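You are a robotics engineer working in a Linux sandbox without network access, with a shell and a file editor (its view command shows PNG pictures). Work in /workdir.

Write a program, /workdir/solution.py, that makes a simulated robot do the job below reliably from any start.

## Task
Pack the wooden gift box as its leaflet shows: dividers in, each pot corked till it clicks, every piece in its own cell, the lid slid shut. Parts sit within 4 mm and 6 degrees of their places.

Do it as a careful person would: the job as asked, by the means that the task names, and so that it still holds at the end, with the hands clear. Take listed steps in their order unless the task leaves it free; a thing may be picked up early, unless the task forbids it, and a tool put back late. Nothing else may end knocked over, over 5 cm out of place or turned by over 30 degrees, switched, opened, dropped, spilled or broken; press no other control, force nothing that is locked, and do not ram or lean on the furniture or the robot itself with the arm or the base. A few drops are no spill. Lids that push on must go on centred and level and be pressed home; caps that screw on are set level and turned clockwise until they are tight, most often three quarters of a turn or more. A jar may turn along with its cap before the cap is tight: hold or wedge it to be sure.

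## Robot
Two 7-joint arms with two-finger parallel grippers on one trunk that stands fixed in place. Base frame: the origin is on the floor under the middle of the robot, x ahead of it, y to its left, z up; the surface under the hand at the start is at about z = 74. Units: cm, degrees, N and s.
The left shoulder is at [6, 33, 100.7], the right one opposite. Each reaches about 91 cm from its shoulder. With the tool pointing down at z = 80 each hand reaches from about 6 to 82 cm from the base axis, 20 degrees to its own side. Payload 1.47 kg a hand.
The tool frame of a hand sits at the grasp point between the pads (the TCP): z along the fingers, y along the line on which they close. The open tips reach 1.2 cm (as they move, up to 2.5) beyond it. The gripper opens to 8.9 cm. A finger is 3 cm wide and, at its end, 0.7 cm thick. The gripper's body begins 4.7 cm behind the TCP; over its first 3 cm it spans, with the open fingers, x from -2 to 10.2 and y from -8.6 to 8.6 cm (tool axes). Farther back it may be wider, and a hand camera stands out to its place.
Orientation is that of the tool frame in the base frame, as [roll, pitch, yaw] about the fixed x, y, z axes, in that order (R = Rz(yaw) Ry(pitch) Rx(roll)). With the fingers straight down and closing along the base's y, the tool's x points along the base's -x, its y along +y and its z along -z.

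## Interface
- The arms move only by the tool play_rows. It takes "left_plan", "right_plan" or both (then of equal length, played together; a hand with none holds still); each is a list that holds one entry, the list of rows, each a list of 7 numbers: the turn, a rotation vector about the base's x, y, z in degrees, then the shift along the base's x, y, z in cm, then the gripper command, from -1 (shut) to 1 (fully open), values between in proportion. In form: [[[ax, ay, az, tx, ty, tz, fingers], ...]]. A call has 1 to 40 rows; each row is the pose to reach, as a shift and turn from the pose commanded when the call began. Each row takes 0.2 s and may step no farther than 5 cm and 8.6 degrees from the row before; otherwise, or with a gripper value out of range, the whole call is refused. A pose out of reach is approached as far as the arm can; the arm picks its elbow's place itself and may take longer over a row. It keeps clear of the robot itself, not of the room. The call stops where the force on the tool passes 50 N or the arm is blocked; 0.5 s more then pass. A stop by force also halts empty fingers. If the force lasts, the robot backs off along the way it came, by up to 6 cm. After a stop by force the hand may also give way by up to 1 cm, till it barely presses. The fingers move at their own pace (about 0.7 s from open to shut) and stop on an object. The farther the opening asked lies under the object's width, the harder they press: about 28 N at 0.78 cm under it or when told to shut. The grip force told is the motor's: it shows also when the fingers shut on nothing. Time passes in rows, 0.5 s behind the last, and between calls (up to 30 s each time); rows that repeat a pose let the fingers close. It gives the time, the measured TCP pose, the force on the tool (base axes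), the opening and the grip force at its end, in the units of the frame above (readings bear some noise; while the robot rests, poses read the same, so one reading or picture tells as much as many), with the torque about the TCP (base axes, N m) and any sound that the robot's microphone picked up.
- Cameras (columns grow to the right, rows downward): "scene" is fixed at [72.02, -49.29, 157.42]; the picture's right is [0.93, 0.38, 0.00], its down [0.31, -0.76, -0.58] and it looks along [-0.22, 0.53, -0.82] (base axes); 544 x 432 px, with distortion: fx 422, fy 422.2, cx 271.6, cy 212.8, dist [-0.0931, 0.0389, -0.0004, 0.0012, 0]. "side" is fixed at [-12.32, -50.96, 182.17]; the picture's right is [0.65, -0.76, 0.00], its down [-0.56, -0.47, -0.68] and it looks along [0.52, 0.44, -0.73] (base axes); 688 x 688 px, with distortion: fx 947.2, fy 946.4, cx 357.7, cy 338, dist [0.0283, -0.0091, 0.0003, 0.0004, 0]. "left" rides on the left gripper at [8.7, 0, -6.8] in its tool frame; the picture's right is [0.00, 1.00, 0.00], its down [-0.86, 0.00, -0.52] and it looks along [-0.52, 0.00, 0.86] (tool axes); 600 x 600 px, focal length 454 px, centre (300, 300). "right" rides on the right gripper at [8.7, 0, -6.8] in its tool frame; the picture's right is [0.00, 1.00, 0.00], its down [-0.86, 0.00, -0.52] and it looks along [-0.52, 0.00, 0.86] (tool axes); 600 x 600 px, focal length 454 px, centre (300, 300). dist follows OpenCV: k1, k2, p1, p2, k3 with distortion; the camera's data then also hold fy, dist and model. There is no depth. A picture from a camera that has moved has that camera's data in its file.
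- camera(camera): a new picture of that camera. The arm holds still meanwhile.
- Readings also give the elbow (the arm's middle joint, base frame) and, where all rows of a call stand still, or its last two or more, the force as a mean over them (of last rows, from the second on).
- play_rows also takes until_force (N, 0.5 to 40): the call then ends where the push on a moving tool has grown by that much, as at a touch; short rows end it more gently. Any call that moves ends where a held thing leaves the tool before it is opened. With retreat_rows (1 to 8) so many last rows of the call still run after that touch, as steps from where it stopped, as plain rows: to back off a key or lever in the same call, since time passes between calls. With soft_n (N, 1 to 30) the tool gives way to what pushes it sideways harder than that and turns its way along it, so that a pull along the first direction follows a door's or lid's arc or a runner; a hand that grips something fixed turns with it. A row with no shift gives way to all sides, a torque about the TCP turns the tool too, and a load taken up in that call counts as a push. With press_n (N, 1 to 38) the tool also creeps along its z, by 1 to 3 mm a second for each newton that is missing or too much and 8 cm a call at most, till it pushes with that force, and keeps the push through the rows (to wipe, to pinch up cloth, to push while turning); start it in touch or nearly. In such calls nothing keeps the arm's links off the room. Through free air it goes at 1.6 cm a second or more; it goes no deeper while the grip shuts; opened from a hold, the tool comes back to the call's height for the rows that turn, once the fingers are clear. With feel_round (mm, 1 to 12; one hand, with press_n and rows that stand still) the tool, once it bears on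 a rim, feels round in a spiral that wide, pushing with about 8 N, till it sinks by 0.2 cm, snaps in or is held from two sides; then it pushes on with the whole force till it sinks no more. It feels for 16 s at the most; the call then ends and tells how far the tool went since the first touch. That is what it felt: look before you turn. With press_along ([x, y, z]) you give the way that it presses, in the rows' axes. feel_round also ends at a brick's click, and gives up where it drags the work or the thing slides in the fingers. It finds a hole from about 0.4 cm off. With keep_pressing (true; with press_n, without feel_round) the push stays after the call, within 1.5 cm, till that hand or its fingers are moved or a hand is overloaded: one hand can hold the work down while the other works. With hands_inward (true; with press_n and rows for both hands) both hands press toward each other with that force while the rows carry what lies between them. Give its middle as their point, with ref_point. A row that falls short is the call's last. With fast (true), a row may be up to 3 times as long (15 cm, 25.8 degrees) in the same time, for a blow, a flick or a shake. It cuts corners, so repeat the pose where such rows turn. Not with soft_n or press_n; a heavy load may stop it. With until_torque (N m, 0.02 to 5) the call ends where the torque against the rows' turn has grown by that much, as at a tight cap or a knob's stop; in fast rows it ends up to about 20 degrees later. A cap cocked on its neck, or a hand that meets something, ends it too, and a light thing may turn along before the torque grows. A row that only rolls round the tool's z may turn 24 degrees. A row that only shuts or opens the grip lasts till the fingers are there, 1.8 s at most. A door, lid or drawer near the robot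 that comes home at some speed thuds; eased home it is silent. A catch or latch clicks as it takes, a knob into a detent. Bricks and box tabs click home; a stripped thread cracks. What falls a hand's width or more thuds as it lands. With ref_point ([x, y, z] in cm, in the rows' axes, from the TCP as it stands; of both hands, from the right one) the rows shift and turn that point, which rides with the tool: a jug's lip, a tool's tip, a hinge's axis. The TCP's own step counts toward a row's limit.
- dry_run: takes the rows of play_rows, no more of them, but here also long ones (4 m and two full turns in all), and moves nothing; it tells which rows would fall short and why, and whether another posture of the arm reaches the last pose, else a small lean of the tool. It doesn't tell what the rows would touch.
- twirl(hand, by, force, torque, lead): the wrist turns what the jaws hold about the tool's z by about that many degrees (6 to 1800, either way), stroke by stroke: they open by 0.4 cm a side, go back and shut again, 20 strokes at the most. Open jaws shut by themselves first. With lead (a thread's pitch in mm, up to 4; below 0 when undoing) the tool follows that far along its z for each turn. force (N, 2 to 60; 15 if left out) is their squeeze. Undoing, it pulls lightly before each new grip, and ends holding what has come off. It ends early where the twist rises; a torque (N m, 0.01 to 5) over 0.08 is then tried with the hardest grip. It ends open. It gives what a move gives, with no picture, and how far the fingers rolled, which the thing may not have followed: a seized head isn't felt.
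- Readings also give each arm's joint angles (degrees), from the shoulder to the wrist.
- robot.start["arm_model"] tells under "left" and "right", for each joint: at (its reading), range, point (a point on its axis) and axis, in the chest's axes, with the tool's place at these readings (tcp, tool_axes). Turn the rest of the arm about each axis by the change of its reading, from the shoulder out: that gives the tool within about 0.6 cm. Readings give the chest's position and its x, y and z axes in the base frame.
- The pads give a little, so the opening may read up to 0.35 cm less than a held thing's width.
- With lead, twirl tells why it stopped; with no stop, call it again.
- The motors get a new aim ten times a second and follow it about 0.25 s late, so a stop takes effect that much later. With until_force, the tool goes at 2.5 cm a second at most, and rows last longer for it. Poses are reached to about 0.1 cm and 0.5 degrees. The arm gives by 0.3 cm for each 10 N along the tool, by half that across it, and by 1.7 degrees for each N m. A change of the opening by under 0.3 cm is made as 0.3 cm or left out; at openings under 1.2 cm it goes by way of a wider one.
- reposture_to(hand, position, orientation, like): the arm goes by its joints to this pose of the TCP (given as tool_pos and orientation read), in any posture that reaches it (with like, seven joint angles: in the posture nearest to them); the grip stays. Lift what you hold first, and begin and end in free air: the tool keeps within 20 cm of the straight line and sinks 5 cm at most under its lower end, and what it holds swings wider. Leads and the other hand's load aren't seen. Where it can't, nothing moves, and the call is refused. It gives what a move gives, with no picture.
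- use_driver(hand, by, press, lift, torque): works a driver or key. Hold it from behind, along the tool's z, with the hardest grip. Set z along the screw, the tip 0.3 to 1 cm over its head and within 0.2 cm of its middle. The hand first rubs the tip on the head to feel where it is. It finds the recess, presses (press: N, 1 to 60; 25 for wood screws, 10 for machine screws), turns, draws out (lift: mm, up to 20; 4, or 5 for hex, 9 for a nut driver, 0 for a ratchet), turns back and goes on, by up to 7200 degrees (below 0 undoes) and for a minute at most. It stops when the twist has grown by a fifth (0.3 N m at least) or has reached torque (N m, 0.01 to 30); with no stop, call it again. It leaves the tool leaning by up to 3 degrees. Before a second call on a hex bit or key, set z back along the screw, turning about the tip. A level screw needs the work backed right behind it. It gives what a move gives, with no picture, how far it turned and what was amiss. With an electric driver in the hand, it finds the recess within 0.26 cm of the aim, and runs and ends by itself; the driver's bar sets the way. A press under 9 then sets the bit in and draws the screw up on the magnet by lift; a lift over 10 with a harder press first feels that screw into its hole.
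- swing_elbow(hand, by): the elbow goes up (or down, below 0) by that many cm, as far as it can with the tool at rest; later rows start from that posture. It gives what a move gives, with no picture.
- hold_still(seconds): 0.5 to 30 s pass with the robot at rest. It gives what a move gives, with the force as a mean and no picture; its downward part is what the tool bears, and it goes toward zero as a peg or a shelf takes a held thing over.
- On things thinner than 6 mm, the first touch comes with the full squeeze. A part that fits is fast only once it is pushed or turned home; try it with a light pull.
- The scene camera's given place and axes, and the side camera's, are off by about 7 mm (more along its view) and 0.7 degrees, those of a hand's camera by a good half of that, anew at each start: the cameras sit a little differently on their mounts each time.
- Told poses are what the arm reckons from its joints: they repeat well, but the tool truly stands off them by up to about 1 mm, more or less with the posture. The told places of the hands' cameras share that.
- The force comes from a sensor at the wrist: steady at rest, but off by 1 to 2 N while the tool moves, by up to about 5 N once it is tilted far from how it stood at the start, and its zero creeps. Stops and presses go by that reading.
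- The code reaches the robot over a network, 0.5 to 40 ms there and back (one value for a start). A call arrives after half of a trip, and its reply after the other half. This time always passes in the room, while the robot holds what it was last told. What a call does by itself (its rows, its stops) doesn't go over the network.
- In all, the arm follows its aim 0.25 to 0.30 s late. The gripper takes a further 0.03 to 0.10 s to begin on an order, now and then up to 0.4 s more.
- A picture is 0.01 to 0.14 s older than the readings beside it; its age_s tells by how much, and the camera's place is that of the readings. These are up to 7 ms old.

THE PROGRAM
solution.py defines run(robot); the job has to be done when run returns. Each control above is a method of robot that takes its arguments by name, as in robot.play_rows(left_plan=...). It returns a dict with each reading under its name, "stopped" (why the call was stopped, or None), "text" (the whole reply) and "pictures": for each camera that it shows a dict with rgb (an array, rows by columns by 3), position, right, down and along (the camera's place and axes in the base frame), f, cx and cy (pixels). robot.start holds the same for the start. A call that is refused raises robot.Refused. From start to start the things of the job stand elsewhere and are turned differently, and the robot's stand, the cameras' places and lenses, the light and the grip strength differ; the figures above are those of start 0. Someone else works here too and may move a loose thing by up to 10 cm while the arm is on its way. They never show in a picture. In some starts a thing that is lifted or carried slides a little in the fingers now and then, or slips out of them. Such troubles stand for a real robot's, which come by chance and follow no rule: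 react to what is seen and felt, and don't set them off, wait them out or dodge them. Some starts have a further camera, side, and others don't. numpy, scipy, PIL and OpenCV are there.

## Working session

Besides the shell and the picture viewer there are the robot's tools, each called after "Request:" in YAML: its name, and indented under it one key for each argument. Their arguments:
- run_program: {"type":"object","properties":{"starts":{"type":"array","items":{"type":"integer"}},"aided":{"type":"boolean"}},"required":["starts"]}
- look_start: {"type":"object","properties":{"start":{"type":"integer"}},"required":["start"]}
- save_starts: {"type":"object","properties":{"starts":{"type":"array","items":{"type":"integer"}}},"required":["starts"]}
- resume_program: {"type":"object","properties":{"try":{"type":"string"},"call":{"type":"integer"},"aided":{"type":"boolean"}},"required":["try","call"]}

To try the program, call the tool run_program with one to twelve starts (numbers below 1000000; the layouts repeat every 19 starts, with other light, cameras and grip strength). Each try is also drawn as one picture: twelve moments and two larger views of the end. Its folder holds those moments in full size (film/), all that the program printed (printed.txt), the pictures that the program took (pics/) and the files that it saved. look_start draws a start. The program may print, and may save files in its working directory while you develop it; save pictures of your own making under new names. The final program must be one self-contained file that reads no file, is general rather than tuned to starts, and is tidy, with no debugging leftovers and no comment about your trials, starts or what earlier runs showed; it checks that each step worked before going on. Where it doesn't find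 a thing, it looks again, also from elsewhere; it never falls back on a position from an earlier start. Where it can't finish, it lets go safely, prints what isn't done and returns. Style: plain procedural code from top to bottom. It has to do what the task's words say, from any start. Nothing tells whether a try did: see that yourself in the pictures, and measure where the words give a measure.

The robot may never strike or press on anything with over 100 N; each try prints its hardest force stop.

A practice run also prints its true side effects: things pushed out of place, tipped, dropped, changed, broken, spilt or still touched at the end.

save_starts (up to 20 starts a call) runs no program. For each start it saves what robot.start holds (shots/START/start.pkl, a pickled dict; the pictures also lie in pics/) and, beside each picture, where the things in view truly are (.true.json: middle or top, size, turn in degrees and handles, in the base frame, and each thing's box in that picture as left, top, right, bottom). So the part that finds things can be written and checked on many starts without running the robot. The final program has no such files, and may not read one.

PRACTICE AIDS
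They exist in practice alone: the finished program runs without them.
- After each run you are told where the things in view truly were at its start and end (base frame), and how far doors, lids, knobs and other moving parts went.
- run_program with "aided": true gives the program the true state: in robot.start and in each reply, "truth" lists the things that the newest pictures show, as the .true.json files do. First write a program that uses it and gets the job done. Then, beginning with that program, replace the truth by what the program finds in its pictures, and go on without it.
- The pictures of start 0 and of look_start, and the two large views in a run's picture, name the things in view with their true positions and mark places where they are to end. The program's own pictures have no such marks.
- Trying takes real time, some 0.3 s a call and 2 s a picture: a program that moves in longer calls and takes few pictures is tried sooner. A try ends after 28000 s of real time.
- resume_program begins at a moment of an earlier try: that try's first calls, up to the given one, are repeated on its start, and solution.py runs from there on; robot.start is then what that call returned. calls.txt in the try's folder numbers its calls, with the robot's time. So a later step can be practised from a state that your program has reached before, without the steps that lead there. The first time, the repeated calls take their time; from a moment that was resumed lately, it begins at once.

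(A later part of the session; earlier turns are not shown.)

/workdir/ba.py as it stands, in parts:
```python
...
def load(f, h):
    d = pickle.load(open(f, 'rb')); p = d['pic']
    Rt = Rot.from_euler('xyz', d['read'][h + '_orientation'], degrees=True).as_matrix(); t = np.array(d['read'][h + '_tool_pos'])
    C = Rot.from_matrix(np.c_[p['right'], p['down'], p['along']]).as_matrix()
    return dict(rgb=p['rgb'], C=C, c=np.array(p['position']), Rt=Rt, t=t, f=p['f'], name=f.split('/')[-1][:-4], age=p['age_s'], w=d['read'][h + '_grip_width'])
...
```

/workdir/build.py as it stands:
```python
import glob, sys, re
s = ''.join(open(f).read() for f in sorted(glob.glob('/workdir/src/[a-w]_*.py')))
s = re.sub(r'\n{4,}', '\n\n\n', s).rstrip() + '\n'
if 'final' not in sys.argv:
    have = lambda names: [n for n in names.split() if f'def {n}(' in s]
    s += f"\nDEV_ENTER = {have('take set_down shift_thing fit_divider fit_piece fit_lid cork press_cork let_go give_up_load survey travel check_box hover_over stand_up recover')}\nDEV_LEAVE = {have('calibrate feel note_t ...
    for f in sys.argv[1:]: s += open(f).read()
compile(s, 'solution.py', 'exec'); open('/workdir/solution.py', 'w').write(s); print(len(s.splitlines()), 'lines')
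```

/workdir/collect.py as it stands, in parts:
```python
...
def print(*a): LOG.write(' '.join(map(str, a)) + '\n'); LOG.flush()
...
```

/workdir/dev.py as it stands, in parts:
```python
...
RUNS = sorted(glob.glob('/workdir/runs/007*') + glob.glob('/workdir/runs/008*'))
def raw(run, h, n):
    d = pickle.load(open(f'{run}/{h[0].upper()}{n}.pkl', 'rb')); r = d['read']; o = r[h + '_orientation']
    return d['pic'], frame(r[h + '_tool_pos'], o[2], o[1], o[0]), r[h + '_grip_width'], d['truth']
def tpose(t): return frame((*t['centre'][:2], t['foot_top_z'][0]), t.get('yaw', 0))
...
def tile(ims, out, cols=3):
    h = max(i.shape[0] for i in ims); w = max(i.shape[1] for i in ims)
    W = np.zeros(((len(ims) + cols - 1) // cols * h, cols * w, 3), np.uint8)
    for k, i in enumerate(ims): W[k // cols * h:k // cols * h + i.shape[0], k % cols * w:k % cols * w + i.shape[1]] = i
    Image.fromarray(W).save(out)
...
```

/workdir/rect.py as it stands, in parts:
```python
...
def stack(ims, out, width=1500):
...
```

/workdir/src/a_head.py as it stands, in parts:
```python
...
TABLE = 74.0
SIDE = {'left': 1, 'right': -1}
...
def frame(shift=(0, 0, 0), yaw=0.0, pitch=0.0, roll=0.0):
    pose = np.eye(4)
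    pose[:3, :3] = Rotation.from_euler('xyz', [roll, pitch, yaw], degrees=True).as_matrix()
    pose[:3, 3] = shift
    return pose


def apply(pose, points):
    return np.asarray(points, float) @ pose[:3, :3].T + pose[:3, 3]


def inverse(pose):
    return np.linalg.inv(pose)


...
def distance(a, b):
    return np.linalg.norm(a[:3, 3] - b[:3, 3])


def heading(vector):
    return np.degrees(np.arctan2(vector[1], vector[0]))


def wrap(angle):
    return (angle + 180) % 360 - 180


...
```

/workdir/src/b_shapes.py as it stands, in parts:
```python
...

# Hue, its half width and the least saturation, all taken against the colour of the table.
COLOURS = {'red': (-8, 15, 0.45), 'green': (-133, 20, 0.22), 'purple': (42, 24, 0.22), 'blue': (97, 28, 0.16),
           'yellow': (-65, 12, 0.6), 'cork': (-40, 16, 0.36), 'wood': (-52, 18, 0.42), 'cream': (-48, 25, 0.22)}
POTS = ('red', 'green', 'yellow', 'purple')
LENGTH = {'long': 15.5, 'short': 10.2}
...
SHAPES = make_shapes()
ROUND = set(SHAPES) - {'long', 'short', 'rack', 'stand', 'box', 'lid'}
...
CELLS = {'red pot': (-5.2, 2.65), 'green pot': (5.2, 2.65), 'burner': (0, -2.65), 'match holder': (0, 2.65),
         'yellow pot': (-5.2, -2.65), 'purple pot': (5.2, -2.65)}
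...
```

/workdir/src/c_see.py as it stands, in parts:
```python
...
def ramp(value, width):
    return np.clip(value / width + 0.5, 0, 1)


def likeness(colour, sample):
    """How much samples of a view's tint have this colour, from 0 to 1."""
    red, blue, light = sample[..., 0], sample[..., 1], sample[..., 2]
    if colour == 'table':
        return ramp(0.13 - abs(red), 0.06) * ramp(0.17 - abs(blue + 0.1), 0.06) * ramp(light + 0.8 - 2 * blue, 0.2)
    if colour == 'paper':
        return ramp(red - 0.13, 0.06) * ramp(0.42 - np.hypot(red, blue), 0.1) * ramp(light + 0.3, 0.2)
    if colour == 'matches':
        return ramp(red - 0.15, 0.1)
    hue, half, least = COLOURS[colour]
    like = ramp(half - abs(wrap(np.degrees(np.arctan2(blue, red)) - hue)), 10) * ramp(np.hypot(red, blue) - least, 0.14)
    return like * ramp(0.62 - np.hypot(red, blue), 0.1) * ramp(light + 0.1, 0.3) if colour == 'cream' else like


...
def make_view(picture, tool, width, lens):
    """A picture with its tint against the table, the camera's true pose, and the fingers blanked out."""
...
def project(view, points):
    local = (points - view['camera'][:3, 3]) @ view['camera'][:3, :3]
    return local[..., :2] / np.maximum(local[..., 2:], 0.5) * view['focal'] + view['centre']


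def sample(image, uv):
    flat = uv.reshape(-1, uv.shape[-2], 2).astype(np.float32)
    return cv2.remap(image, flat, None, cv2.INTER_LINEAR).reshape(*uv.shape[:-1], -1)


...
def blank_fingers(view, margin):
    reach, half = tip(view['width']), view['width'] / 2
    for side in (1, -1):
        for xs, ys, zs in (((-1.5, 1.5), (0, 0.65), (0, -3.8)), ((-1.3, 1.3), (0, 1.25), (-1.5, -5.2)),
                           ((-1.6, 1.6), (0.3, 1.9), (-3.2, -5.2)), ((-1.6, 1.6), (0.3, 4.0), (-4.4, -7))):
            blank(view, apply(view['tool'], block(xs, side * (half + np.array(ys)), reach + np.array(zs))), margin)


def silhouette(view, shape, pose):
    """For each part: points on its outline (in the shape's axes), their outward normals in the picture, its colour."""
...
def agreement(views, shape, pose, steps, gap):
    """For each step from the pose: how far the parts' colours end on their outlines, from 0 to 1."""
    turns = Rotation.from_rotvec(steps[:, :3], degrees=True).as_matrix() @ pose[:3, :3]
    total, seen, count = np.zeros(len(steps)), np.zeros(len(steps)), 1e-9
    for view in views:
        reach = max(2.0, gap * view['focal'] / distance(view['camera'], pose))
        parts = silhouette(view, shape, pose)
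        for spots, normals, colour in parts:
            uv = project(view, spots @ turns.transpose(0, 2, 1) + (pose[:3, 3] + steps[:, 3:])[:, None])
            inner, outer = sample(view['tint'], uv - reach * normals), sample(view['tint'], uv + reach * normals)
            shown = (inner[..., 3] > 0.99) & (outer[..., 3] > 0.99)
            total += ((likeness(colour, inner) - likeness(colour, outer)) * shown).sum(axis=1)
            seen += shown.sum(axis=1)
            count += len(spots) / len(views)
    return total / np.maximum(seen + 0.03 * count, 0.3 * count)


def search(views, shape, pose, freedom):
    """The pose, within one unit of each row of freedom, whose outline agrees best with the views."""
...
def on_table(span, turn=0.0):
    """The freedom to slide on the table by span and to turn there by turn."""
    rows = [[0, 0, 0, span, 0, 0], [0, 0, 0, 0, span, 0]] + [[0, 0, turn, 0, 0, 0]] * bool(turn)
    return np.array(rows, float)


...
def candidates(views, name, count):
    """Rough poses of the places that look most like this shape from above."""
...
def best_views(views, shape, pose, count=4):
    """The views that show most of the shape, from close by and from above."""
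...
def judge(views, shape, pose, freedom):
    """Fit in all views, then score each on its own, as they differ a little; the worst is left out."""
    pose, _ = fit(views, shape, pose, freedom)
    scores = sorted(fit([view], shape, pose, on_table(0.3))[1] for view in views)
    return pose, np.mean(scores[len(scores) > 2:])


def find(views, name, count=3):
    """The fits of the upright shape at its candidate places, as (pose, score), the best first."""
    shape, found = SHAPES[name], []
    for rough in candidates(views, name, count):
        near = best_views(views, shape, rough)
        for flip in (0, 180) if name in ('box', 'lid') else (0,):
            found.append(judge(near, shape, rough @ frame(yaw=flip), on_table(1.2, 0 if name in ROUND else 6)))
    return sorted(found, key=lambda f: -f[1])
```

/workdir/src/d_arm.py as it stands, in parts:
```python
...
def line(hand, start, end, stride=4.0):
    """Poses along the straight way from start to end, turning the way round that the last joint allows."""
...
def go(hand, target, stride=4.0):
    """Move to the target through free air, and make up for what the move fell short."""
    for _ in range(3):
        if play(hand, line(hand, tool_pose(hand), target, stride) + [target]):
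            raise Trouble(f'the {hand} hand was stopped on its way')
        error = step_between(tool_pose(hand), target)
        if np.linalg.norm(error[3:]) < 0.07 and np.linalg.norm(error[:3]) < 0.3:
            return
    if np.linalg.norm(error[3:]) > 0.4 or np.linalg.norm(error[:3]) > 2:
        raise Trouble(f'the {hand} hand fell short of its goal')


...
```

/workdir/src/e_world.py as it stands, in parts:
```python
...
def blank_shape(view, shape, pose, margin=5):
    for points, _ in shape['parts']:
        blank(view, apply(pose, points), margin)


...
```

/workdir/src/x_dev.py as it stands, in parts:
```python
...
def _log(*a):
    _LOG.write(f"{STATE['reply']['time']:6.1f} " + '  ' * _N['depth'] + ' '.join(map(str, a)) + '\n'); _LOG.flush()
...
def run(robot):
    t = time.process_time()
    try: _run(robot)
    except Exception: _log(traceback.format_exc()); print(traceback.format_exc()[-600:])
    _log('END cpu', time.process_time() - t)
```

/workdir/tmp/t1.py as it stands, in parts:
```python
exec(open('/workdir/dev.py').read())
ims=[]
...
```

View /workdir/tmp/a.png

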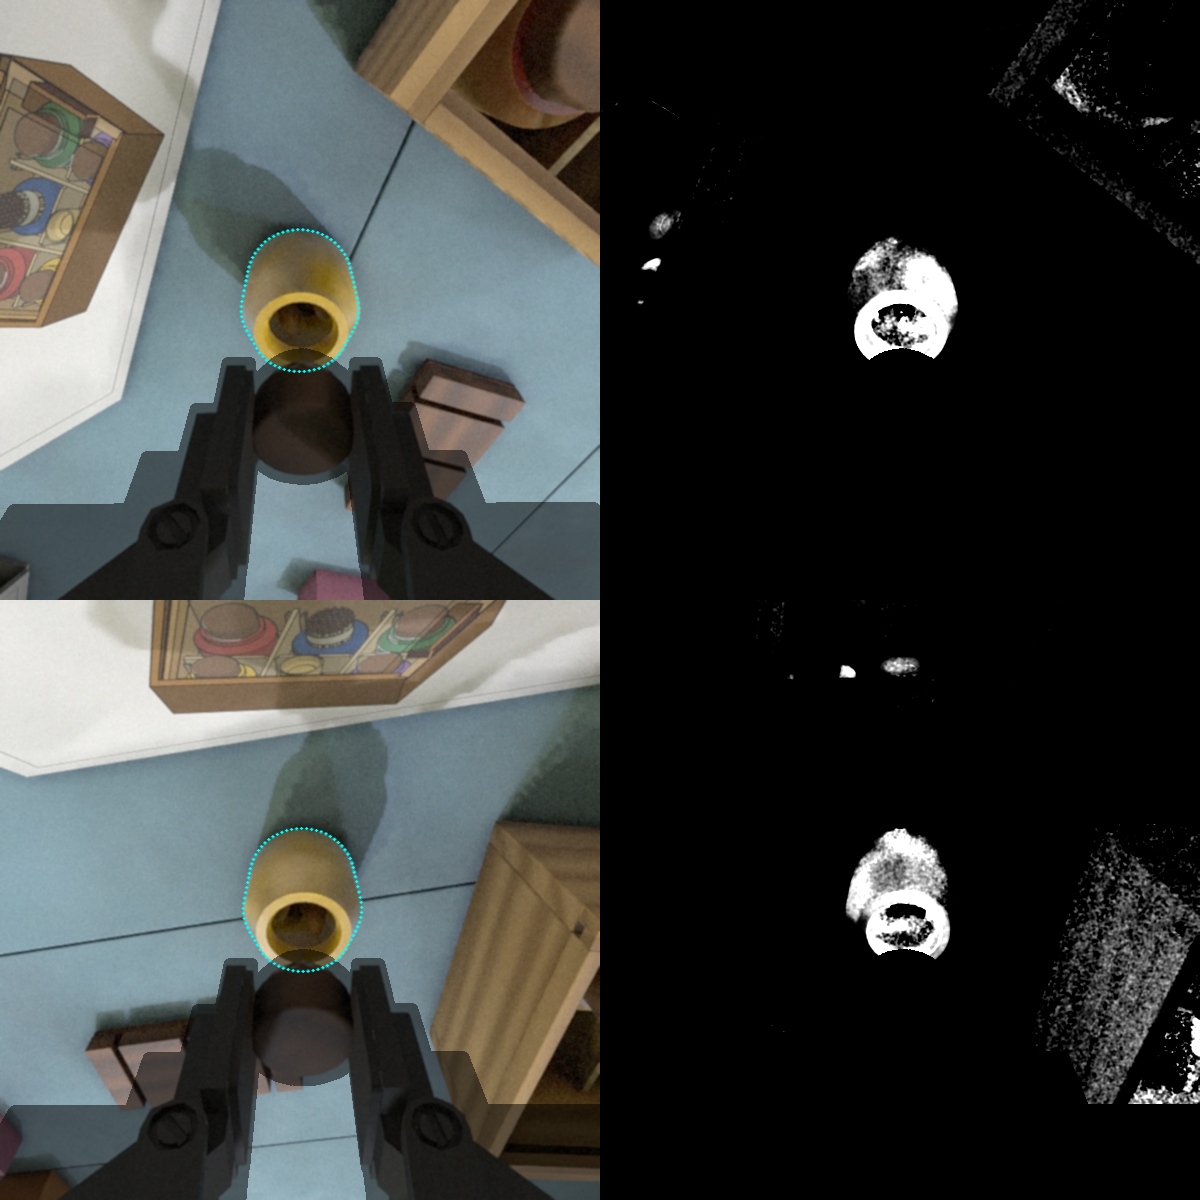

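```bash
cd /workdir && cat tmp/det.py; python3 - <<'EOF'
import pickle
d=pickle.load(open('/workdir/runs/009_start0/v088.pkl','rb'))
for t in d['truth']: print(t)
EOF
ls runs/008_start10 | head -80 | tr '\n' ' '; cat runs/009_start0/calls.txt | tail -3; ls -la --time-style=full-iso runs/009_start0/v001.pkl runs/009_start0/v088.pkl runs/009_start0/film.png
```

```text
exec(open('dev.py').read())
C=pickle.load(open('tmp/cal.pkl','rb'))
NAMES={'box':'gift box','lid':'sliding lid','rack':'short divider','red pot':'red pot','green pot':'green pot','yellow pot':'yellow pot','purple pot':'purple pot','burner':'brass burner','match holder':'match holder','cork':'cork'}
for run in RUNS:
    V=[];TR=[];t0=time.time()
    for h in SIDE:
        for n in 's0 s1 s2 b0 b1 b2 b3'.split():
            d=raw(run,h,n); v=make_view(*d[:3],C[run,h][0]); blank_fingers(v,4); V.append(v); TR+=d[3]
    o=[]
    for name,tn in NAMES.items():
        T=[tpose(t) for t in TR if t['name']==tn]
        F=find(V,name,10 if name=='cork' else 3)
        e=[min(np.linalg.norm((p-t)[:2,3]) for t in T) for p,s in F]
        ok=[k<.5 and (name not in('box','lid') or abs(step_between(f[0],T[0])[2])<5) for k,f in zip(e,F)]
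        good=[f[1] for f,k in zip(F,ok) if k]; bad=[f[1] for f,k in zip(F,ok) if not k]
        o.append(f"{name[:3]}{len(good) if name=='cork' else ''} {min(good,default=0)*100:.0f}/{max(bad,default=0)*100:.0f}" + ('' if ok and ok[0] else '!!'))
    print(run[-7:],'  '.join(o),round(time.time()-t0,1))
{'name': 'gift box', 'centre': [64.3, 8.3, 77.7], 'size': [17.4, 12.1, 7.5], 'yaw': -105.0, 'tilt': 0, 'foot_top_z': [74.0, 81.5]}
{'name': 'long divider', 'centre': [64.3, 8.4, 76.3], 'size': [15.5, 0.3, 3.4], 'yaw': 75.0, 'tilt': 0, 'foot_top_z': [74.6, 78.0]}
{'name': 'short divider', 'centre': [64.9, 10.9, 76.3], 'size': [10.2, 0.3, 3.4], 'yaw': -15.0, 'tilt': 0, 'foot_top_z': [74.6, 78.0]}
{'name': 'short divider', 'centre': [63.6, 5.8, 76.3], 'size': [10.2, 0.3, 3.4], 'yaw': -15.0, 'tilt': 0, 'foot_top_z': [74.6, 78.0]}
{'name': 'red pot', 'centre': [68.0, 12.7, 76.8], 'size': [4.4, 4.4, 4.4], 'yaw': -44.0, 'tilt': 0, 'foot_top_z': [74.6, 79.0]}
{'name': 'green pot', 'centre': [65.4, 2.4, 76.8], 'size': [4.4, 4.4, 4.4], 'yaw': 93.0, 'tilt': 0, 'foot_top_z': [74.6, 79.0]}
{'name': 'purple pot', 'centre': [60.3, 4.1, 76.8], 'size': [4.4, 4.4, 4.4], 'yaw': 54.0, 'tilt': 0, 'foot_top_z': [74.6, 79.0]}
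{'name': 'yellow pot', 'centre': [62.9, 14.1, 76.8], 'size': [4.4, 4.4, 4.4], 'yaw': 27.0, 'tilt': 0, 'foot_top_z': [74.6, 79.0]}
{'name': 'brass burner', 'centre': [61.9, 9.0, 77.4], 'size': [4.3, 4.3, 5.6], 'yaw': 179.0, 'tilt': 0, 'foot_top_z': [74.6, 80.2]}
{'name': 'match holder', 'centre': [66.9, 7.6, 77.4], 'size': [4.3, 4.3, 5.6], 'yaw': 25.0, 'tilt': 0, 'foot_top_z': [74.6, 80.2]}
{'name': 'sliding lid', 'centre': [63.7, 6.4, 84.5], 'size': [16.8, 11.0, 2.1], 'yaw': -105.0, 'tilt': 0, 'foot_top_z': [83.4, 85.6]}
{'name': 'cork', 'centre': [65.4, 2.4, 79.4], 'size': [2.8, 2.8, 2.1], 'yaw': -25.0, 'tilt': 0, 'foot_top_z': [78.3, 80.4]}
{'name': 'cork', 'centre': [62.9, 14.1, 79.4], 'size': [2.8, 2.8, 2.1], 'yaw': -6.0, 'tilt': 0, 'foot_top_z': [78.3, 80.4]}
{'name': 'cork', 'centre': [60.3, 4.1, 79.4], 'size': [2.8, 2.8, 2.1], 'yaw': 157.0, 'tilt': 0, 'foot_top_z': [78.3, 80.4]}
{'name': 'cork', 'centre': [68.0, 12.7, 79.4], 'size': [2.8, 2.8, 2.1], 'yaw': 46.0, 'tilt': 0, 'foot_top_z': [78.3, 80.4]}
{'name': 'gift box leaflet', 'centre': [86.5, 11.2, 87.3], 'size': [42.0, 19.3, 26.5], 'yaw': -91.0, 'tilt': 0, 'foot_top_z': [74.0, 100.5]}
Lb0.pkl Lb0.png Lb1.pkl Lb1.png Lb2.pkl Lb2.png Lb3.pkl Lb3.png Lf0.pkl Lf0.png Lf1.pkl Lf1.png Lp0a.pkl Lp0a.png Lp0b.pkl Lp0b.png Lp0c.pkl Lp0c.png Lp2a.pkl Lp2a.png Lp2b.pkl Lp2b.png Lp2c.pkl Lp2c.png Lp3a.pkl Lp3a.png Lp4a.pkl Lp4a.png Lp4b.pkl Lp4b.png Lp4c.pkl Lp4c.png Ls0.pkl Ls0.png Ls1.pkl Ls1.png Ls2.pkl Ls2.png Rb0.pkl Rb0.png Rb1.pkl Rb1.png Rb2.pkl Rb2.png Rb3.pkl Rb3.png Rf0.pkl Rf0.png Rf1.pkl Rf1.png Rp10a.pkl Rp10a.png Rp10b.pkl Rp10b.png Rp10c.pkl Rp10c.png Rp11a.pkl Rp11a.png Rp1a.pkl Rp1a.png Rp1b.pkl Rp1b.png Rp1c.pkl Rp1c.png Rp5a.pkl Rp5a.png Rp5b.pkl Rp5b.png Rp5c.pkl Rp5c.png Rp6a.pkl Rp6a.png Rp6b.pkl Rp6b.png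 Rp6c.pkl Rp6c.png Rp7a.pkl Rp7a.png Rp7b.pkl Rp7b.png 539 714.9 s play_rows
540 715.7 s play_rows
541 720.0 s reposture_to
-rw-r--r-- 1 agent agent 1397462 1970-01-01 00:00:00.000000000 +0000 runs/009_start0/film.png
-rw-r--r-- 1 agent agent  547045 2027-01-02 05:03:18.950695718 +0000 runs/009_start0/v001.pkl
-rw-r--r-- 1 agent agent  481856 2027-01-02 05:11:28.320954620 +0000 runs/009_start0/v088.pkl
```

```bash
cd /workdir && for r in runs/008*; do ls -la --time-style=full-iso $r/Ls0.pkl $r/Rb3.pkl | awk '{printf "%s ", substr($7,1,8)}'; echo $r; done
cat > tmp/tint.py <<'EOF'
exec(open('/workdir/dev.py').read())
import os
C=pickle.load(open('tmp/cal.pkl','rb'))
NAMES={'gift box':'box','red pot':'red pot','green pot':'green pot','yellow pot':'yellow pot','purple pot':'purple pot','brass burner':'burner','match holder':'match holder','cork':'cork','sliding lid':'lid'}
D={}
for run in RUNS:
    for f in sorted(glob.glob(run+'/[LR][sbp]*.pkl')):
        n=os.path.basename(f)[:-4]; h={'L':'left','R':'right'}[n[0]]
        if n[1]=='p' and n[-1]!='a': continue
        d=raw(run,h,n[1:]); v=make_view(*d[:3],C[run,h][0]); blank_fingers(v,6)
        T=[t for t in d[3] if t['name'] in NAMES and t['tilt']<3 and t['foot_top_z'][0]<74.2]
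        T.sort(key=lambda t: np.linalg.norm(np.array(t['centre'])-v['camera'][:3,3]))
        for t in T:
            s=SHAPES[NAMES[t['name']]]; p=tpose(t); reach=max(2,0.18*v['focal']/distance(v['camera'],p))
            for k,(spots,normals,colour) in enumerate(silhouette(v,s,p)):
                uv=project(v,apply(p,spots)); i=sample(v['tint'],uv-reach*normals); o=sample(v['tint'],uv+reach*normals)
                ok=(i[:,3]>.99)&(o[:,3]>.99)
                D.setdefault((NAMES[t['name']],colour),[]).append(i[ok,:3]); D.setdefault(('out',''),[]).append(o[ok,:3])
            blank_shape(v,s,p,2)
D={k:np.vstack(x) for k,x in D.items()}
pickle.dump(D,open('tmp/tint.pkl','wb'))
ims=[]
for k,x in D.items():
    H,_,_=np.histogram2d(x[:,1],x[:,0],bins=(300,300),range=[[-1.5,1.5],[-1,2]])
    im=(np.log1p(H)/np.log1p(H.max())*255).astype(np.uint8)[::-1]; im=np.dstack([im]*3).copy()
    g=np.stack(np.meshgrid(np.linspace(-1,2,300),np.linspace(1.5,-1.5,300)),-1); g=np.dstack([g,np.zeros((300,300))+.3])
    if k[1]:
        l=(likeness(k[1],g)>.5).astype(np.uint8); cv2.drawContours(im,cv2.findContours(l,cv2.RETR_LIST,1)[0],-1,(255,0,0),1)
        print(k,len(x),round(likeness(k[1],x).mean(),2),round(likeness(k[1],D['out','']).mean(),2))
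    cv2.line(im,(100,0),(100,300),(0,90,0));cv2.line(im,(0,150),(300,150),(0,90,0)); cv2.putText(im,' '.join(k),(3,14),0,.45,(255,255,0)); ims.append(im)
tile(ims,'tmp/a.png',4)
EOF
python3 tmp/tint.py
```

```text
04:39:07 04:39:40 runs/008_start10
04:38:56 04:39:32 runs/008_start11
04:38:51 04:39:26 runs/008_start13
04:39:07 04:39:42 runs/008_start17
04:39:07 04:39:43 runs/008_start18
04:38:51 04:39:27 runs/008_start6
04:38:51 04:39:24 runs/008_start8
04:39:07 04:39:43 runs/008_start9
('box', 'wood') 16719 0.95 0.06
('red pot', 'red') 6416 0.69 0.0
('purple pot', 'purple') 6161 0.69 0.0
('yellow pot', 'yellow') 6321 0.5 0.02
('cork', 'cork') 15774 0.87 0.06
('green pot', 'green') 5192 0.6 0.0
('match holder', 'matches') 3450 0.98 0.21
('match holder', 'blue') 4205 0.76 0.02
('lid', 'cork') 2934 0.82 0.06
('lid', 'cream') 7861 0.96 0.04
('burner', 'yellow') 7803 0.86 0.02
```

View /workdir/tmp/a.png

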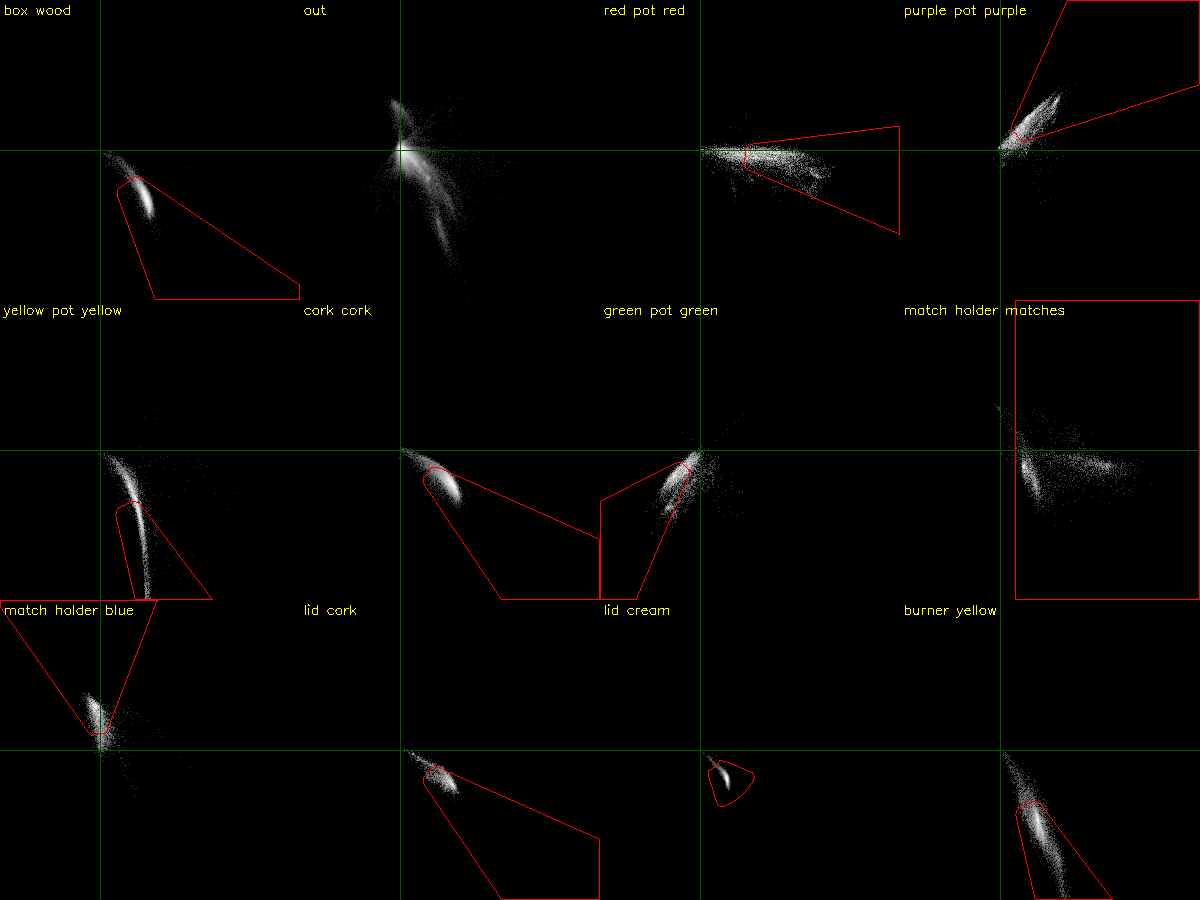

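```bash
cd /workdir && python3 - <<'EOF'
import re,numpy as np
L=open('runs/009_start0/log.txt').read().split('\n')
P=r'\[(-?[\d.]+) (-?[\d.]+) (-?[\d.]+) y(-?[\d.]+) t([\d.]+)\]'
for i,l in enumerate(L):
    if 'travel' in l:
        t=np.array(re.search(P,l).groups(),float); o=[]
        for m in L[i+1:i+8]:
            if not re.search(r' \. \d',m): break
            p=np.array(re.search(P,m).groups(),float)
            if np.linalg.norm(p[:3]-t[:3])<.6: o.append(' '.join(f'{x:5.2f}' for x in p[:3]-t[:3])+f' {(p[3]-t[3]+180)%360-180:4.1f} {p[4]:.1f}')
        if len(o)>1: print(' | '.join(o[:4]))
EOF
grep -n "def mv\|def go\|commanded" lib0.py | head
```

```text
-0.04  0.05 -0.06 -0.1 0.0 |  0.02 -0.07  0.03 -0.1 0.1 |  0.07  0.08  0.02 -0.1 0.1
-0.01 -0.05  0.05  0.1 0.0 |  0.05  0.02 -0.04  0.1 0.0
 0.01 -0.09  0.00 -0.1 0.2 |  0.02  0.10  0.00 -0.1 0.3 | -0.05  0.01  0.04 -0.1 0.2
-0.01 -0.02 -0.03  0.3 0.2 |  0.01 -0.02  0.02 -0.1 0.3 | -0.01 -0.01  0.01 -0.1 0.4 |  0.02 -0.01  0.03 -0.1 0.3
 0.00 -0.01 -0.02 -0.1 0.4 |  0.00  0.03  0.00 -0.1 0.1
 0.02  0.04  0.04  0.0 0.2 |  0.00  0.00  0.03  0.1 0.1
-0.04 -0.02 -0.05  0.0 0.4 |  0.00  0.00  0.00 -0.1 0.4 | -0.01  0.00 -0.01 -0.1 0.4 |  0.02  0.00  0.02 -0.1 0.2
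 0.03  0.08 -0.04 -0.1 0.1 | -0.06 -0.08  0.03 -0.2 0.2 |  0.01  0.02 -0.06  0.3 0.4 |  0.02  0.03  0.04  0.3 0.4
 0.02 -0.07  0.03 -0.3 0.2 | -0.05  0.09 -0.04  0.2 0.3 |  0.01 -0.02  0.07  0.2 0.5 | -0.01 -0.02 -0.04 -0.3 0.3
-0.04 -0.06 -0.06  0.0 0.2 |  0.07  0.06  0.09  0.1 0.4 |  0.00  0.01 -0.04  0.1 0.2
 0.00 -0.05 -0.03  0.1 0.3 | -0.03  0.09 -0.01  0.2 0.1 |  0.01 -0.01 -0.02 -0.3 0.1 |  0.01 -0.01 -0.02  0.2 0.1
 0.07 -0.01 -0.04  0.4 0.2 | -0.01 -0.03 -0.01 -0.1 0.4 | -0.01 -0.03 -0.02 -0.1 0.2
-0.04 -0.03 -0.03 -0.1 0.4 |  0.00  0.00 -0.02 -0.1 0.4 | -0.01  0.00  0.09 -0.1 0.4 | -0.04  0.00 -0.02  0.4 0.4
 0.00  0.01  0.30 -0.1 0.1 |  0.02  0.02 -0.01 -0.1 0.1
 0.03  0.03  0.02  0.0 0.1 | -0.03  0.00  0.01 -0.2 0.1
 0.03 -0.05  0.05  0.2 0.3 |  0.00 -0.04  0.02 -0.2 0.4 | -0.03  0.06 -0.08  0.3 0.3 | -0.02 -0.03  0.04 -0.2 0.4
 0.02 -0.01  0.29  0.2 0.2 |  0.02  0.00 -0.03  0.0 0.2
-0.01 -0.01 -0.03  0.1 0.3 |  0.05  0.06  0.02  0.1 0.4 | -0.01 -0.06  0.02  0.1 0.3 | -0.05  0.02 -0.03  0.1 0.5
 0.04  0.03  0.06  0.4 0.3 |  0.07 -0.06 -0.06 -0.1 0.5 | -0.05  0.01  0.09 -0.1 0.3
-0.06  0.06 -0.03  0.0 0.0 |  0.08 -0.04  0.05 -0.2 0.0 | -0.06 -0.03 -0.02 -0.2 0.0 |  0.04  0.02 -0.02  0.4 0.5
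 0.02  0.09 -0.01  0.1 0.2 |  0.00 -0.04  0.03  0.1 0.2
-0.05  0.03 -0.04 -0.2 0.1 | -0.02  0.00 -0.07  0.3 0.4 | -0.03 -0.04 -0.02 -0.2 0.1 |  0.05 -0.01  0.06  0.3 0.4
-0.03 -0.06 -0.05  0.0 0.1 |  0.04  0.09  0.09  0.1 0.1 |  0.00 -0.06  0.00  0.1 0.1
-0.05  0.04 -0.04  0.3 0.1 | -0.01 -0.04  0.03 -0.2 0.1
 0.10  0.05  0.00  0.0 0.1 | -0.02  0.02 -0.01  0.0 0.1
-0.04  0.00 -0.05 -0.3 0.2 |  0.08  0.04  0.07  0.2 0.2 | -0.03 -0.01 -0.01  0.2 0.3
 0.00  0.03  0.01 -0.3 0.2 |  0.01 -0.06  0.03  0.3 0.4 | -0.04 -0.02  0.02 -0.2 0.1
 0.00 -0.02 -0.09  0.0 0.1 |  0.04  0.00  0.06  0.0 0.1 | -0.04 -0.03 -0.03  0.0 0.6
 0.02  0.05  0.05 -0.2 0.0 |  0.06 -0.07 -0.01 -0.2 0.1 | -0.07 -0.01  0.00  0.3 0.0 |  0.03  0.02 -0.09 -0.2 0.6
 0.04  0.09 -0.03 -0.2 0.2 | -0.01 -0.06  0.09  0.2 0.2 | -0.02 -0.07 -0.03 -0.3 0.6 |  0.03  0.05 -0.04  0.2 0.2
-0.04  0.01  0.29 -0.1 0.3 |  0.01 -0.01 -0.04 -0.1 0.2
 0.06 -0.03 -0.01 -0.1 0.4 | -0.03  0.04 -0.03 -0.2 0.3
-0.05 -0.13  0.01 -0.1 0.0 |  0.00  0.12  0.02  0.0 0.1 |  0.03  0.02  0.02 -0.1 0.1
 0.03  0.00 -0.01  0.2 0.1 | -0.02  0.01  0.06 -0.2 0.3 |  0.03  0.00 -0.05  0.3 0.4 | -0.01  0.00  0.02 -0.2 0.3
```

```bash
cd /workdir && cat > tmp/lax.py <<'EOF'
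exec(open('/workdir/dev.py').read())
D=pickle.load(open('tmp/tint.pkl','rb'))
O=D['out','']
base=dict(COLOURS)
for colour,opts in {'red':[(-8,15,.45),(-8,18,.3),(-8,20,.2)],'green':[(-133,20,.22),(-125,27,.2),(-125,27,.14),(-130,25,.1)],'purple':[(42,24,.22),(42,28,.15),(42,28,.1)],'blue':[(97,28,.16),(90,35,.12),(90,35,.08)],'yellow':[(-65,12,.6),(-60,18,.45),(-57,21,.35),(-55,23,.28)],'cork':[(-40,16,.36),(-38,18,.28),(-36,20,.22)]}.items():
    for o in opts:
        COLOURS[colour]=o
        print(colour,o,[(k[0],round(float(likeness(colour,x).mean()),2)) for k,x in D.items() if k[1]==colour],'out',round(likeness(colour,O).mean(),3))
EOF
python3 tmp/lax.py
```

```text
red (-8, 15, 0.45) [('red pot', 0.69)] out 0.002
red (-8, 18, 0.3) [('red pot', 0.87)] out 0.008
red (-8, 20, 0.2) [('red pot', 0.94)] out 0.026
green (-133, 20, 0.22) [('green pot', 0.6)] out 0.001
green (-125, 27, 0.2) [('green pot', 0.73)] out 0.003
green (-125, 27, 0.14) [('green pot', 0.83)] out 0.006
green (-130, 25, 0.1) [('green pot', 0.83)] out 0.006
purple (42, 24, 0.22) [('purple pot', 0.69)] out 0.004
purple (42, 28, 0.15) [('purple pot', 0.8)] out 0.008
purple (42, 28, 0.1) [('purple pot', 0.85)] out 0.019
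blue (97, 28, 0.16) [('match holder', 0.76)] out 0.023
blue (90, 35, 0.12) [('match holder', 0.84)] out 0.027
blue (90, 35, 0.08) [('match holder', 0.88)] out 0.04
yellow (-65, 12, 0.6) [('yellow pot', 0.5), ('burner', 0.86)] out 0.024
yellow (-60, 18, 0.45) [('yellow pot', 0.77), ('burner', 0.95)] out 0.048
yellow (-57, 21, 0.35) [('yellow pot', 0.89), ('burner', 0.97)] out 0.08
yellow (-55, 23, 0.28) [('yellow pot', 0.94), ('burner', 0.98)] out 0.114
cork (-40, 16, 0.36) [('cork', 0.87), ('lid', 0.82)] out 0.06
cork (-38, 18, 0.28) [('cork', 0.94), ('lid', 0.91)] out 0.096
cork (-36, 20, 0.22) [('cork', 0.97), ('lid', 0.95)] out 0.139
```

```bash
cd /workdir && python3 - <<'EOF'
import re
def sub(f,a,b):
    s=open(f).read(); assert s.count(a)==1,(f,a,s.count(a)); open(f,'w').write(s.replace(a,b))
sub('src/b_shapes.py',"""# Hue, its half width and the least saturation, all taken against the colour of the table.
COLOURS = {'red': (-8, 15, 0.45), 'green': (-133, 20, 0.22), 'purple': (42, 24, 0.22), 'blue': (97, 28, 0.16),
           'yellow': (-65, 12, 0.6), 'cork': (-40, 16, 0.36), 'wood': (-52, 18, 0.42), 'cream': (-48, 25, 0.22)}
""","""# Against the colour of the table: hue, its half width, and the least saturation in a thing's middle and at its
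# outline, where glossy things fade.
COLOURS = {'red': (-8, 18, 0.45, 0.3), 'green': (-127, 26, 0.22, 0.15), 'purple': (42, 27, 0.22, 0.15),
           'blue': (92, 33, 0.16, 0.12), 'yellow': (-60, 21, 0.68, 0.36), 'cork': (-39, 17, 0.36, 0.29),
           'wood': (-52, 18, 0.42, 0.42), 'cream': (-48, 25, 0.22, 0.22)}
""")
sub('src/c_see.py',"def likeness(colour, sample):","def likeness(colour, sample, at_outline=False):")
sub('src/c_see.py',"""    hue, half, least = COLOURS[colour]
""","""    hue, half, least = *COLOURS[colour][:2], COLOURS[colour][2 + at_outline]
""")
sub('src/c_see.py',"(likeness(colour, inner) - likeness(colour, outer))","(likeness(colour, inner, True) - likeness(colour, outer, True))")
sub('src/d_arm.py',"< 0.07 and np.linalg.norm(error[:3]) < 0.3","< 0.14 and np.linalg.norm(error[:3]) < 0.7")
sub('src/x_dev.py',"""    _log('END cpu', time.process_time() - t)""","""    _log('END cpu', time.process_time() - t)
    if robot.start.get('truth'): _verdict(robot)
def _verdict(robot):
    T = {}
    for cam in ('scene', 'side', 'left', 'right'):
        try: r = robot.camera(camera=cam)
        except Exception: continue
        for t in r.get('truth') or []: T[t['name'], tuple(t['centre'])] = t
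    T = list(T.values()); pickle.dump(T, open('end.pkl', 'wb')); bad = []; worst = 0
    b = [t for t in T if t['name'] == 'gift box']
    if not b: return print('VERDICT box unseen')
    B = frame((*b[0]['centre'][:2], TABLE), b[0]['yaw'])
    want = [('long divider', 0, 0, 2.3, 0), ('short divider', 2.65, 0, 2.3, 90), ('short divider', -2.65, 0, 2.3, 90), ('sliding lid', 0.2, 0, 7.65, 0), ('brass burner', 0, -2.65, 3.4, None), ('match holder', 0, 2.65, 3.4, None)]
    for n, (x, y) in CELLS.items():
        if 'pot' in n: want += [(n, 5.3 * np.sign(x), y, 2.8, None), ('cork', 5.3 * np.sign(x), y, 5.4, None)]
    for n, x, y, z, yaw in want:
        c = [(apply(inverse(B), t['centre']) - (x, y, z), t) for t in T if t['name'] == n]
        if not c: bad.append(n + ' unseen'); continue
        e, t = min(c, key=lambda c: np.linalg.norm(c[0])); worst = max(worst, np.linalg.norm(e))
        _log('end', n, e, t['tilt'])
        if np.linalg.norm(e) > 0.4 or abs(e[2]) > 0.16 or t['tilt'] > 3 or (yaw is not None and abs(wrap(2 * (t['yaw'] - b[0]['yaw'] - yaw))) > 8): bad.append(f"{n} {e} tilt {t['tilt']}")
    msg = f"VERDICT {'BAD ' + '; '.join(bad[:3]) + f' ({len(bad)})' if bad else 'ok'} worst {worst:.2f}"; _log(msg); print(msg)""")
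EOF
python3 tmp/det.py && python3 build.py
```

```text
_start1 box 88/63  lid 89/72  rac 69/25  red 86/28  gre 69/10  yel 85/54  pur 82/0  bur 71/39  mat 85/5  cor4 83/37 3.5
_start2 box 92/71  lid 88/71  rac 70/15  red 83/26  gre 74/0  yel 86/49  pur 73/0  bur 72/40  mat 81/7  cor4 80/41 3.4
_start3 box 94/74  lid 86/57  rac 40/26  red 91/28  gre 78/0  yel 90/54  pur 89/0  bur 70/38  mat 82/5  cor4 87/36 3.3
_start4 box 93/76  lid 0/71!!  rac 67/26  red 86/34  gre 58/0  yel 80/33  pur 76/0  bur 0/37!!  mat 80/6  cor4 73/40 3.4
start10 box 91/75  lid 90/73  rac 69/30  red 88/29  gre 65/0  yel 89/36  pur 83/0  bur 0/42!!  mat 85/6  cor4 83/38 3.4
start11 box 88/72  lid 88/66  rac 63/27  red 84/18  gre 70/0  yel 83/23  pur 69/0  bur 71/27  mat 80/3  cor4 80/36 3.5
start13 box 90/73  lid 90/59  rac 66/23  red 89/29  gre 76/0  yel 90/54  pur 87/0  bur 67/39  mat 85/5  cor4 80/43 3.5
start17 box 92/74  lid 87/70  rac 63/29  red 79/20  gre 73/0  yel 88/59  pur 72/0  bur 75/44  mat 81/8  cor4 85/38 3.5
start18 box 90/73  lid 89/60  rac 45/29  red 90/21  gre 71/0  yel 85/55  pur 74/0  bur 70/40  mat 78/7  cor4 79/42 3.5
_start6 box 90/74  lid 88/75  rac 64/23  red 89/29  gre 67/7  yel 83/60  pur 82/15  bur 68/38  mat 80/4  cor4 79/34 3.6
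_start8 box 92/79  lid 89/73  rac 67/21  red 83/23  gre 74/0  yel 88/56  pur 74/0  bur 69/37  mat 84/11  cor4 85/41 3.6
_start9 box 93/75  lid 87/71  rac 69/23  red 89/32  gre 66/0  yel 87/51  pur 72/0  bur 64/41  mat 78/3  cor4 55/36 3.9
1330 lines
```

```bash
cd /workdir && cat > ed.py <<'EOF'
def sub(f,a,b,n=1):
    f='/workdir/src/'+f if '/' not in f else f
    s=open(f).read(); assert s.count(a)==n,(f,a,s.count(a)); open(f,'w').write(s.replace(a,b))
EOF
python3 - <<'EOF'
exec(open('ed.py').read())
sub('b_shapes.py',"""COLOURS = {'red': (-8, 18, 0.45, 0.3), 'green': (-127, 26, 0.22, 0.15), 'purple': (42, 27, 0.22, 0.15),
           'blue': (92, 33, 0.16, 0.12), 'yellow': (-60, 21, 0.68, 0.36), 'cork': (-39, 17, 0.36, 0.29),
           'wood': (-52, 18, 0.42, 0.42), 'cream': (-48, 25, 0.22, 0.22)}
""","""COLOURS = {'red': (-8, 14, 0.45, 0.3), 'green': (-130, 21, 0.22, 0.15), 'purple': (42, 23, 0.22, 0.15),
           'blue': (95, 28, 0.16, 0.12), 'yellow': (-65, 12, 0.6, 0.36), 'cork': (-40, 15, 0.36, 0.3),
           'wood': (-52, 17, 0.42, 0.42), 'cream': (-48, 23, 0.22, 0.22)}
""")
sub('c_see.py',"""    hue, half, least = *COLOURS[colour][:2], COLOURS[colour][2 + at_outline]
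    like = ramp(half - abs(wrap(np.degrees(np.arctan2(blue, red)) - hue)), 10) * ramp(np.hypot(red, blue) - least, 0.14)
    return like * ramp(0.62 - np.hypot(red, blue), 0.1) * ramp(light + 0.1, 0.3) if colour == 'cream' else like
""","""    hue, half, *least = COLOURS[colour]
    saturation, off = np.hypot(red, blue), abs(wrap(np.degrees(np.arctan2(blue, red)) - hue))
    like = ramp(half + at_outline * 25 * (0.8 - saturation).clip(0, 0.3) - off, 10)
    like *= ramp(saturation - least[at_outline], 0.14)
    return like * ramp(0.62 - saturation, 0.1) * ramp(light + 0.1, 0.3) if colour == 'cream' else like
""")
EOF
python3 tmp/det.py; cat > tmp/t1.py <<'EOF'
exec(open('/workdir/dev.py').read())
C=pickle.load(open('tmp/cal.pkl','rb')); run=RUNS[3]; V=[];TR=[]
for h in SIDE:
    for n in 's0 s1 s2 b0 b1 b2 b3'.split():
        d=raw(run,h,n); v=make_view(*d[:3],C[run,h][0]); blank_fingers(v,4); V.append(v); TR+=d[3]
print([t for t in TR if t['name']=='sliding lid'][:1])
print([(p[:2,3],round(heading(p[:3,0])),round(s,2)) for p,s in find(V,'lid')])
EOF
python3 tmp/t1.py
```

```text
_start1 box 88/63  lid 89/72  rac 65/25  red 86/15  gre 69/0  yel 83/54  pur 82/0  bur 71/40  mat 85/11  cor4 83/38 3.5
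_start2 box 92/71  lid 89/71  rac 68/16  red 83/22  gre 74/0  yel 82/49  pur 74/0  bur 72/40  mat 81/7  cor4 82/40 3.4
_start3 box 94/73  lid 86/57  rac 40/37  red 91/28  gre 78/0  yel 88/52  pur 89/0  bur 69/39  mat 82/10  cor4 87/38 3.4
_start4 box 93/76  lid 0/71!!  rac 66/20  red 86/33  gre 59/0  yel 78/50  pur 77/0  bur 72/38  mat 80/4  cor4 74/40 3.3
start10 box 91/75  lid 90/73  rac 68/18  red 88/29  gre 65/0  yel 89/44  pur 84/0  bur 72/41  mat 85/7  cor4 85/38 3.4
start11 box 88/72  lid 89/65  rac 62/35  red 84/18  gre 70/0  yel 85/40  pur 69/0  bur 72/30  mat 80/6  cor4 80/34 3.3
start13 box 90/72  lid 90/59  rac 65/22  red 89/27  gre 76/0  yel 89/54  pur 87/0  bur 67/39  mat 85/5  cor4 80/42 3.2
start17 box 92/72  lid 88/70  rac 62/36  red 79/17  gre 73/0  yel 82/59  pur 72/0  bur 75/43  mat 81/7  cor4 86/39 3.4
start18 box 91/73  lid 89/60  rac 44/24  red 89/11  gre 71/0  yel 78/55  pur 74/0  bur 70/37  mat 78/3  cor4 80/43 3.5
_start6 box 90/73  lid 87/75  rac 63/17  red 89/27  gre 67/10  yel 79/59  pur 82/0  bur 69/36  mat 80/5  cor4 80/36 3.5
_start8 box 92/79  lid 89/73  rac 65/21  red 83/22  gre 74/0  yel 85/55  pur 74/0  bur 69/37  mat 84/12  cor4 84/40 3.6
_start9 box 93/75  lid 87/63  rac 68/22  red 88/33  gre 67/0  yel 82/50  pur 70/0  bur 63/40  mat 78/3  cor4 57/14 3.5
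[{'name': 'sliding lid', 'centre': [69.3, -29.0, 75.0], 'size': [16.8, 11.0, 2.1], 'yaw': -87.0, 'tilt': 0, 'foot_top_z': [74.0, 76.1]}]
[(array([ 69.18, -27.38]), 93, np.float64(0.71)), (array([ 69.21, -28.17]), -87, np.float64(0.65)), (array([ 69.11, -26.08]), 93, np.float64(0.49)), (array([ 69.12, -26.23]), -87, np.float64(0.48)), (array([43.84, 51.33]), 90, np.float64(0.1)), (array([43.84, 52.  ]), -90, np.float64(0.07))]
```

```bash
cd /workdir && python3 - <<'EOF'
exec(open('ed.py').read())
sub('c_see.py',"""    shape, found = SHAPES[name], []
    for rough in candidates(views, name, count):
        near = best_views(views, shape, rough)
        for flip in (0, 180) if name in ('box', 'lid') else (0,):
            found.append(judge(near, shape, rough @ frame(yaw=flip), on_table(1.2, 0 if name in ROUND else 6)))
""","""    shape, found = SHAPES[name], []
    flipped = {'box': [frame(yaw=180)], 'lid': [frame((-1.66, 0, 0), 180)]}.get(name, [])
    for rough in candidates(views, name, count):
        near = best_views(views, shape, rough)
        for flip in [frame(), *flipped]:
            found.append(judge(near, shape, rough @ flip, on_table(1.2, 0 if name in ROUND else 6)))
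""")
EOF
python3 tmp/det.py | cut -c1-60; python3 build.py
```

```text
_start1 box 88/63  lid 89/72  rac 65/25  red 86/15  gre 69/0
_start2 box 92/71  lid 89/71  rac 68/16  red 83/22  gre 74/0
_start3 box 94/73  lid 86/75  rac 40/37  red 91/28  gre 78/0
_start4 box 93/76  lid 88/71  rac 66/20  red 86/33  gre 59/0
start10 box 91/75  lid 90/73  rac 68/18  red 88/29  gre 65/0
start11 box 88/72  lid 89/65  rac 62/35  red 84/18  gre 70/0
start13 box 90/72  lid 90/76  rac 65/22  red 89/27  gre 76/0
start17 box 92/72  lid 88/70  rac 62/36  red 79/17  gre 73/0
start18 box 91/73  lid 89/74  rac 44/24  red 89/11  gre 71/0
_start6 box 90/73  lid 87/75  rac 63/17  red 89/27  gre 67/1
_start8 box 92/79  lid 89/73  rac 65/21  red 83/22  gre 74/0
_start9 box 93/75  lid 87/68  rac 68/22  red 88/33  gre 67/0
1333 lines
```

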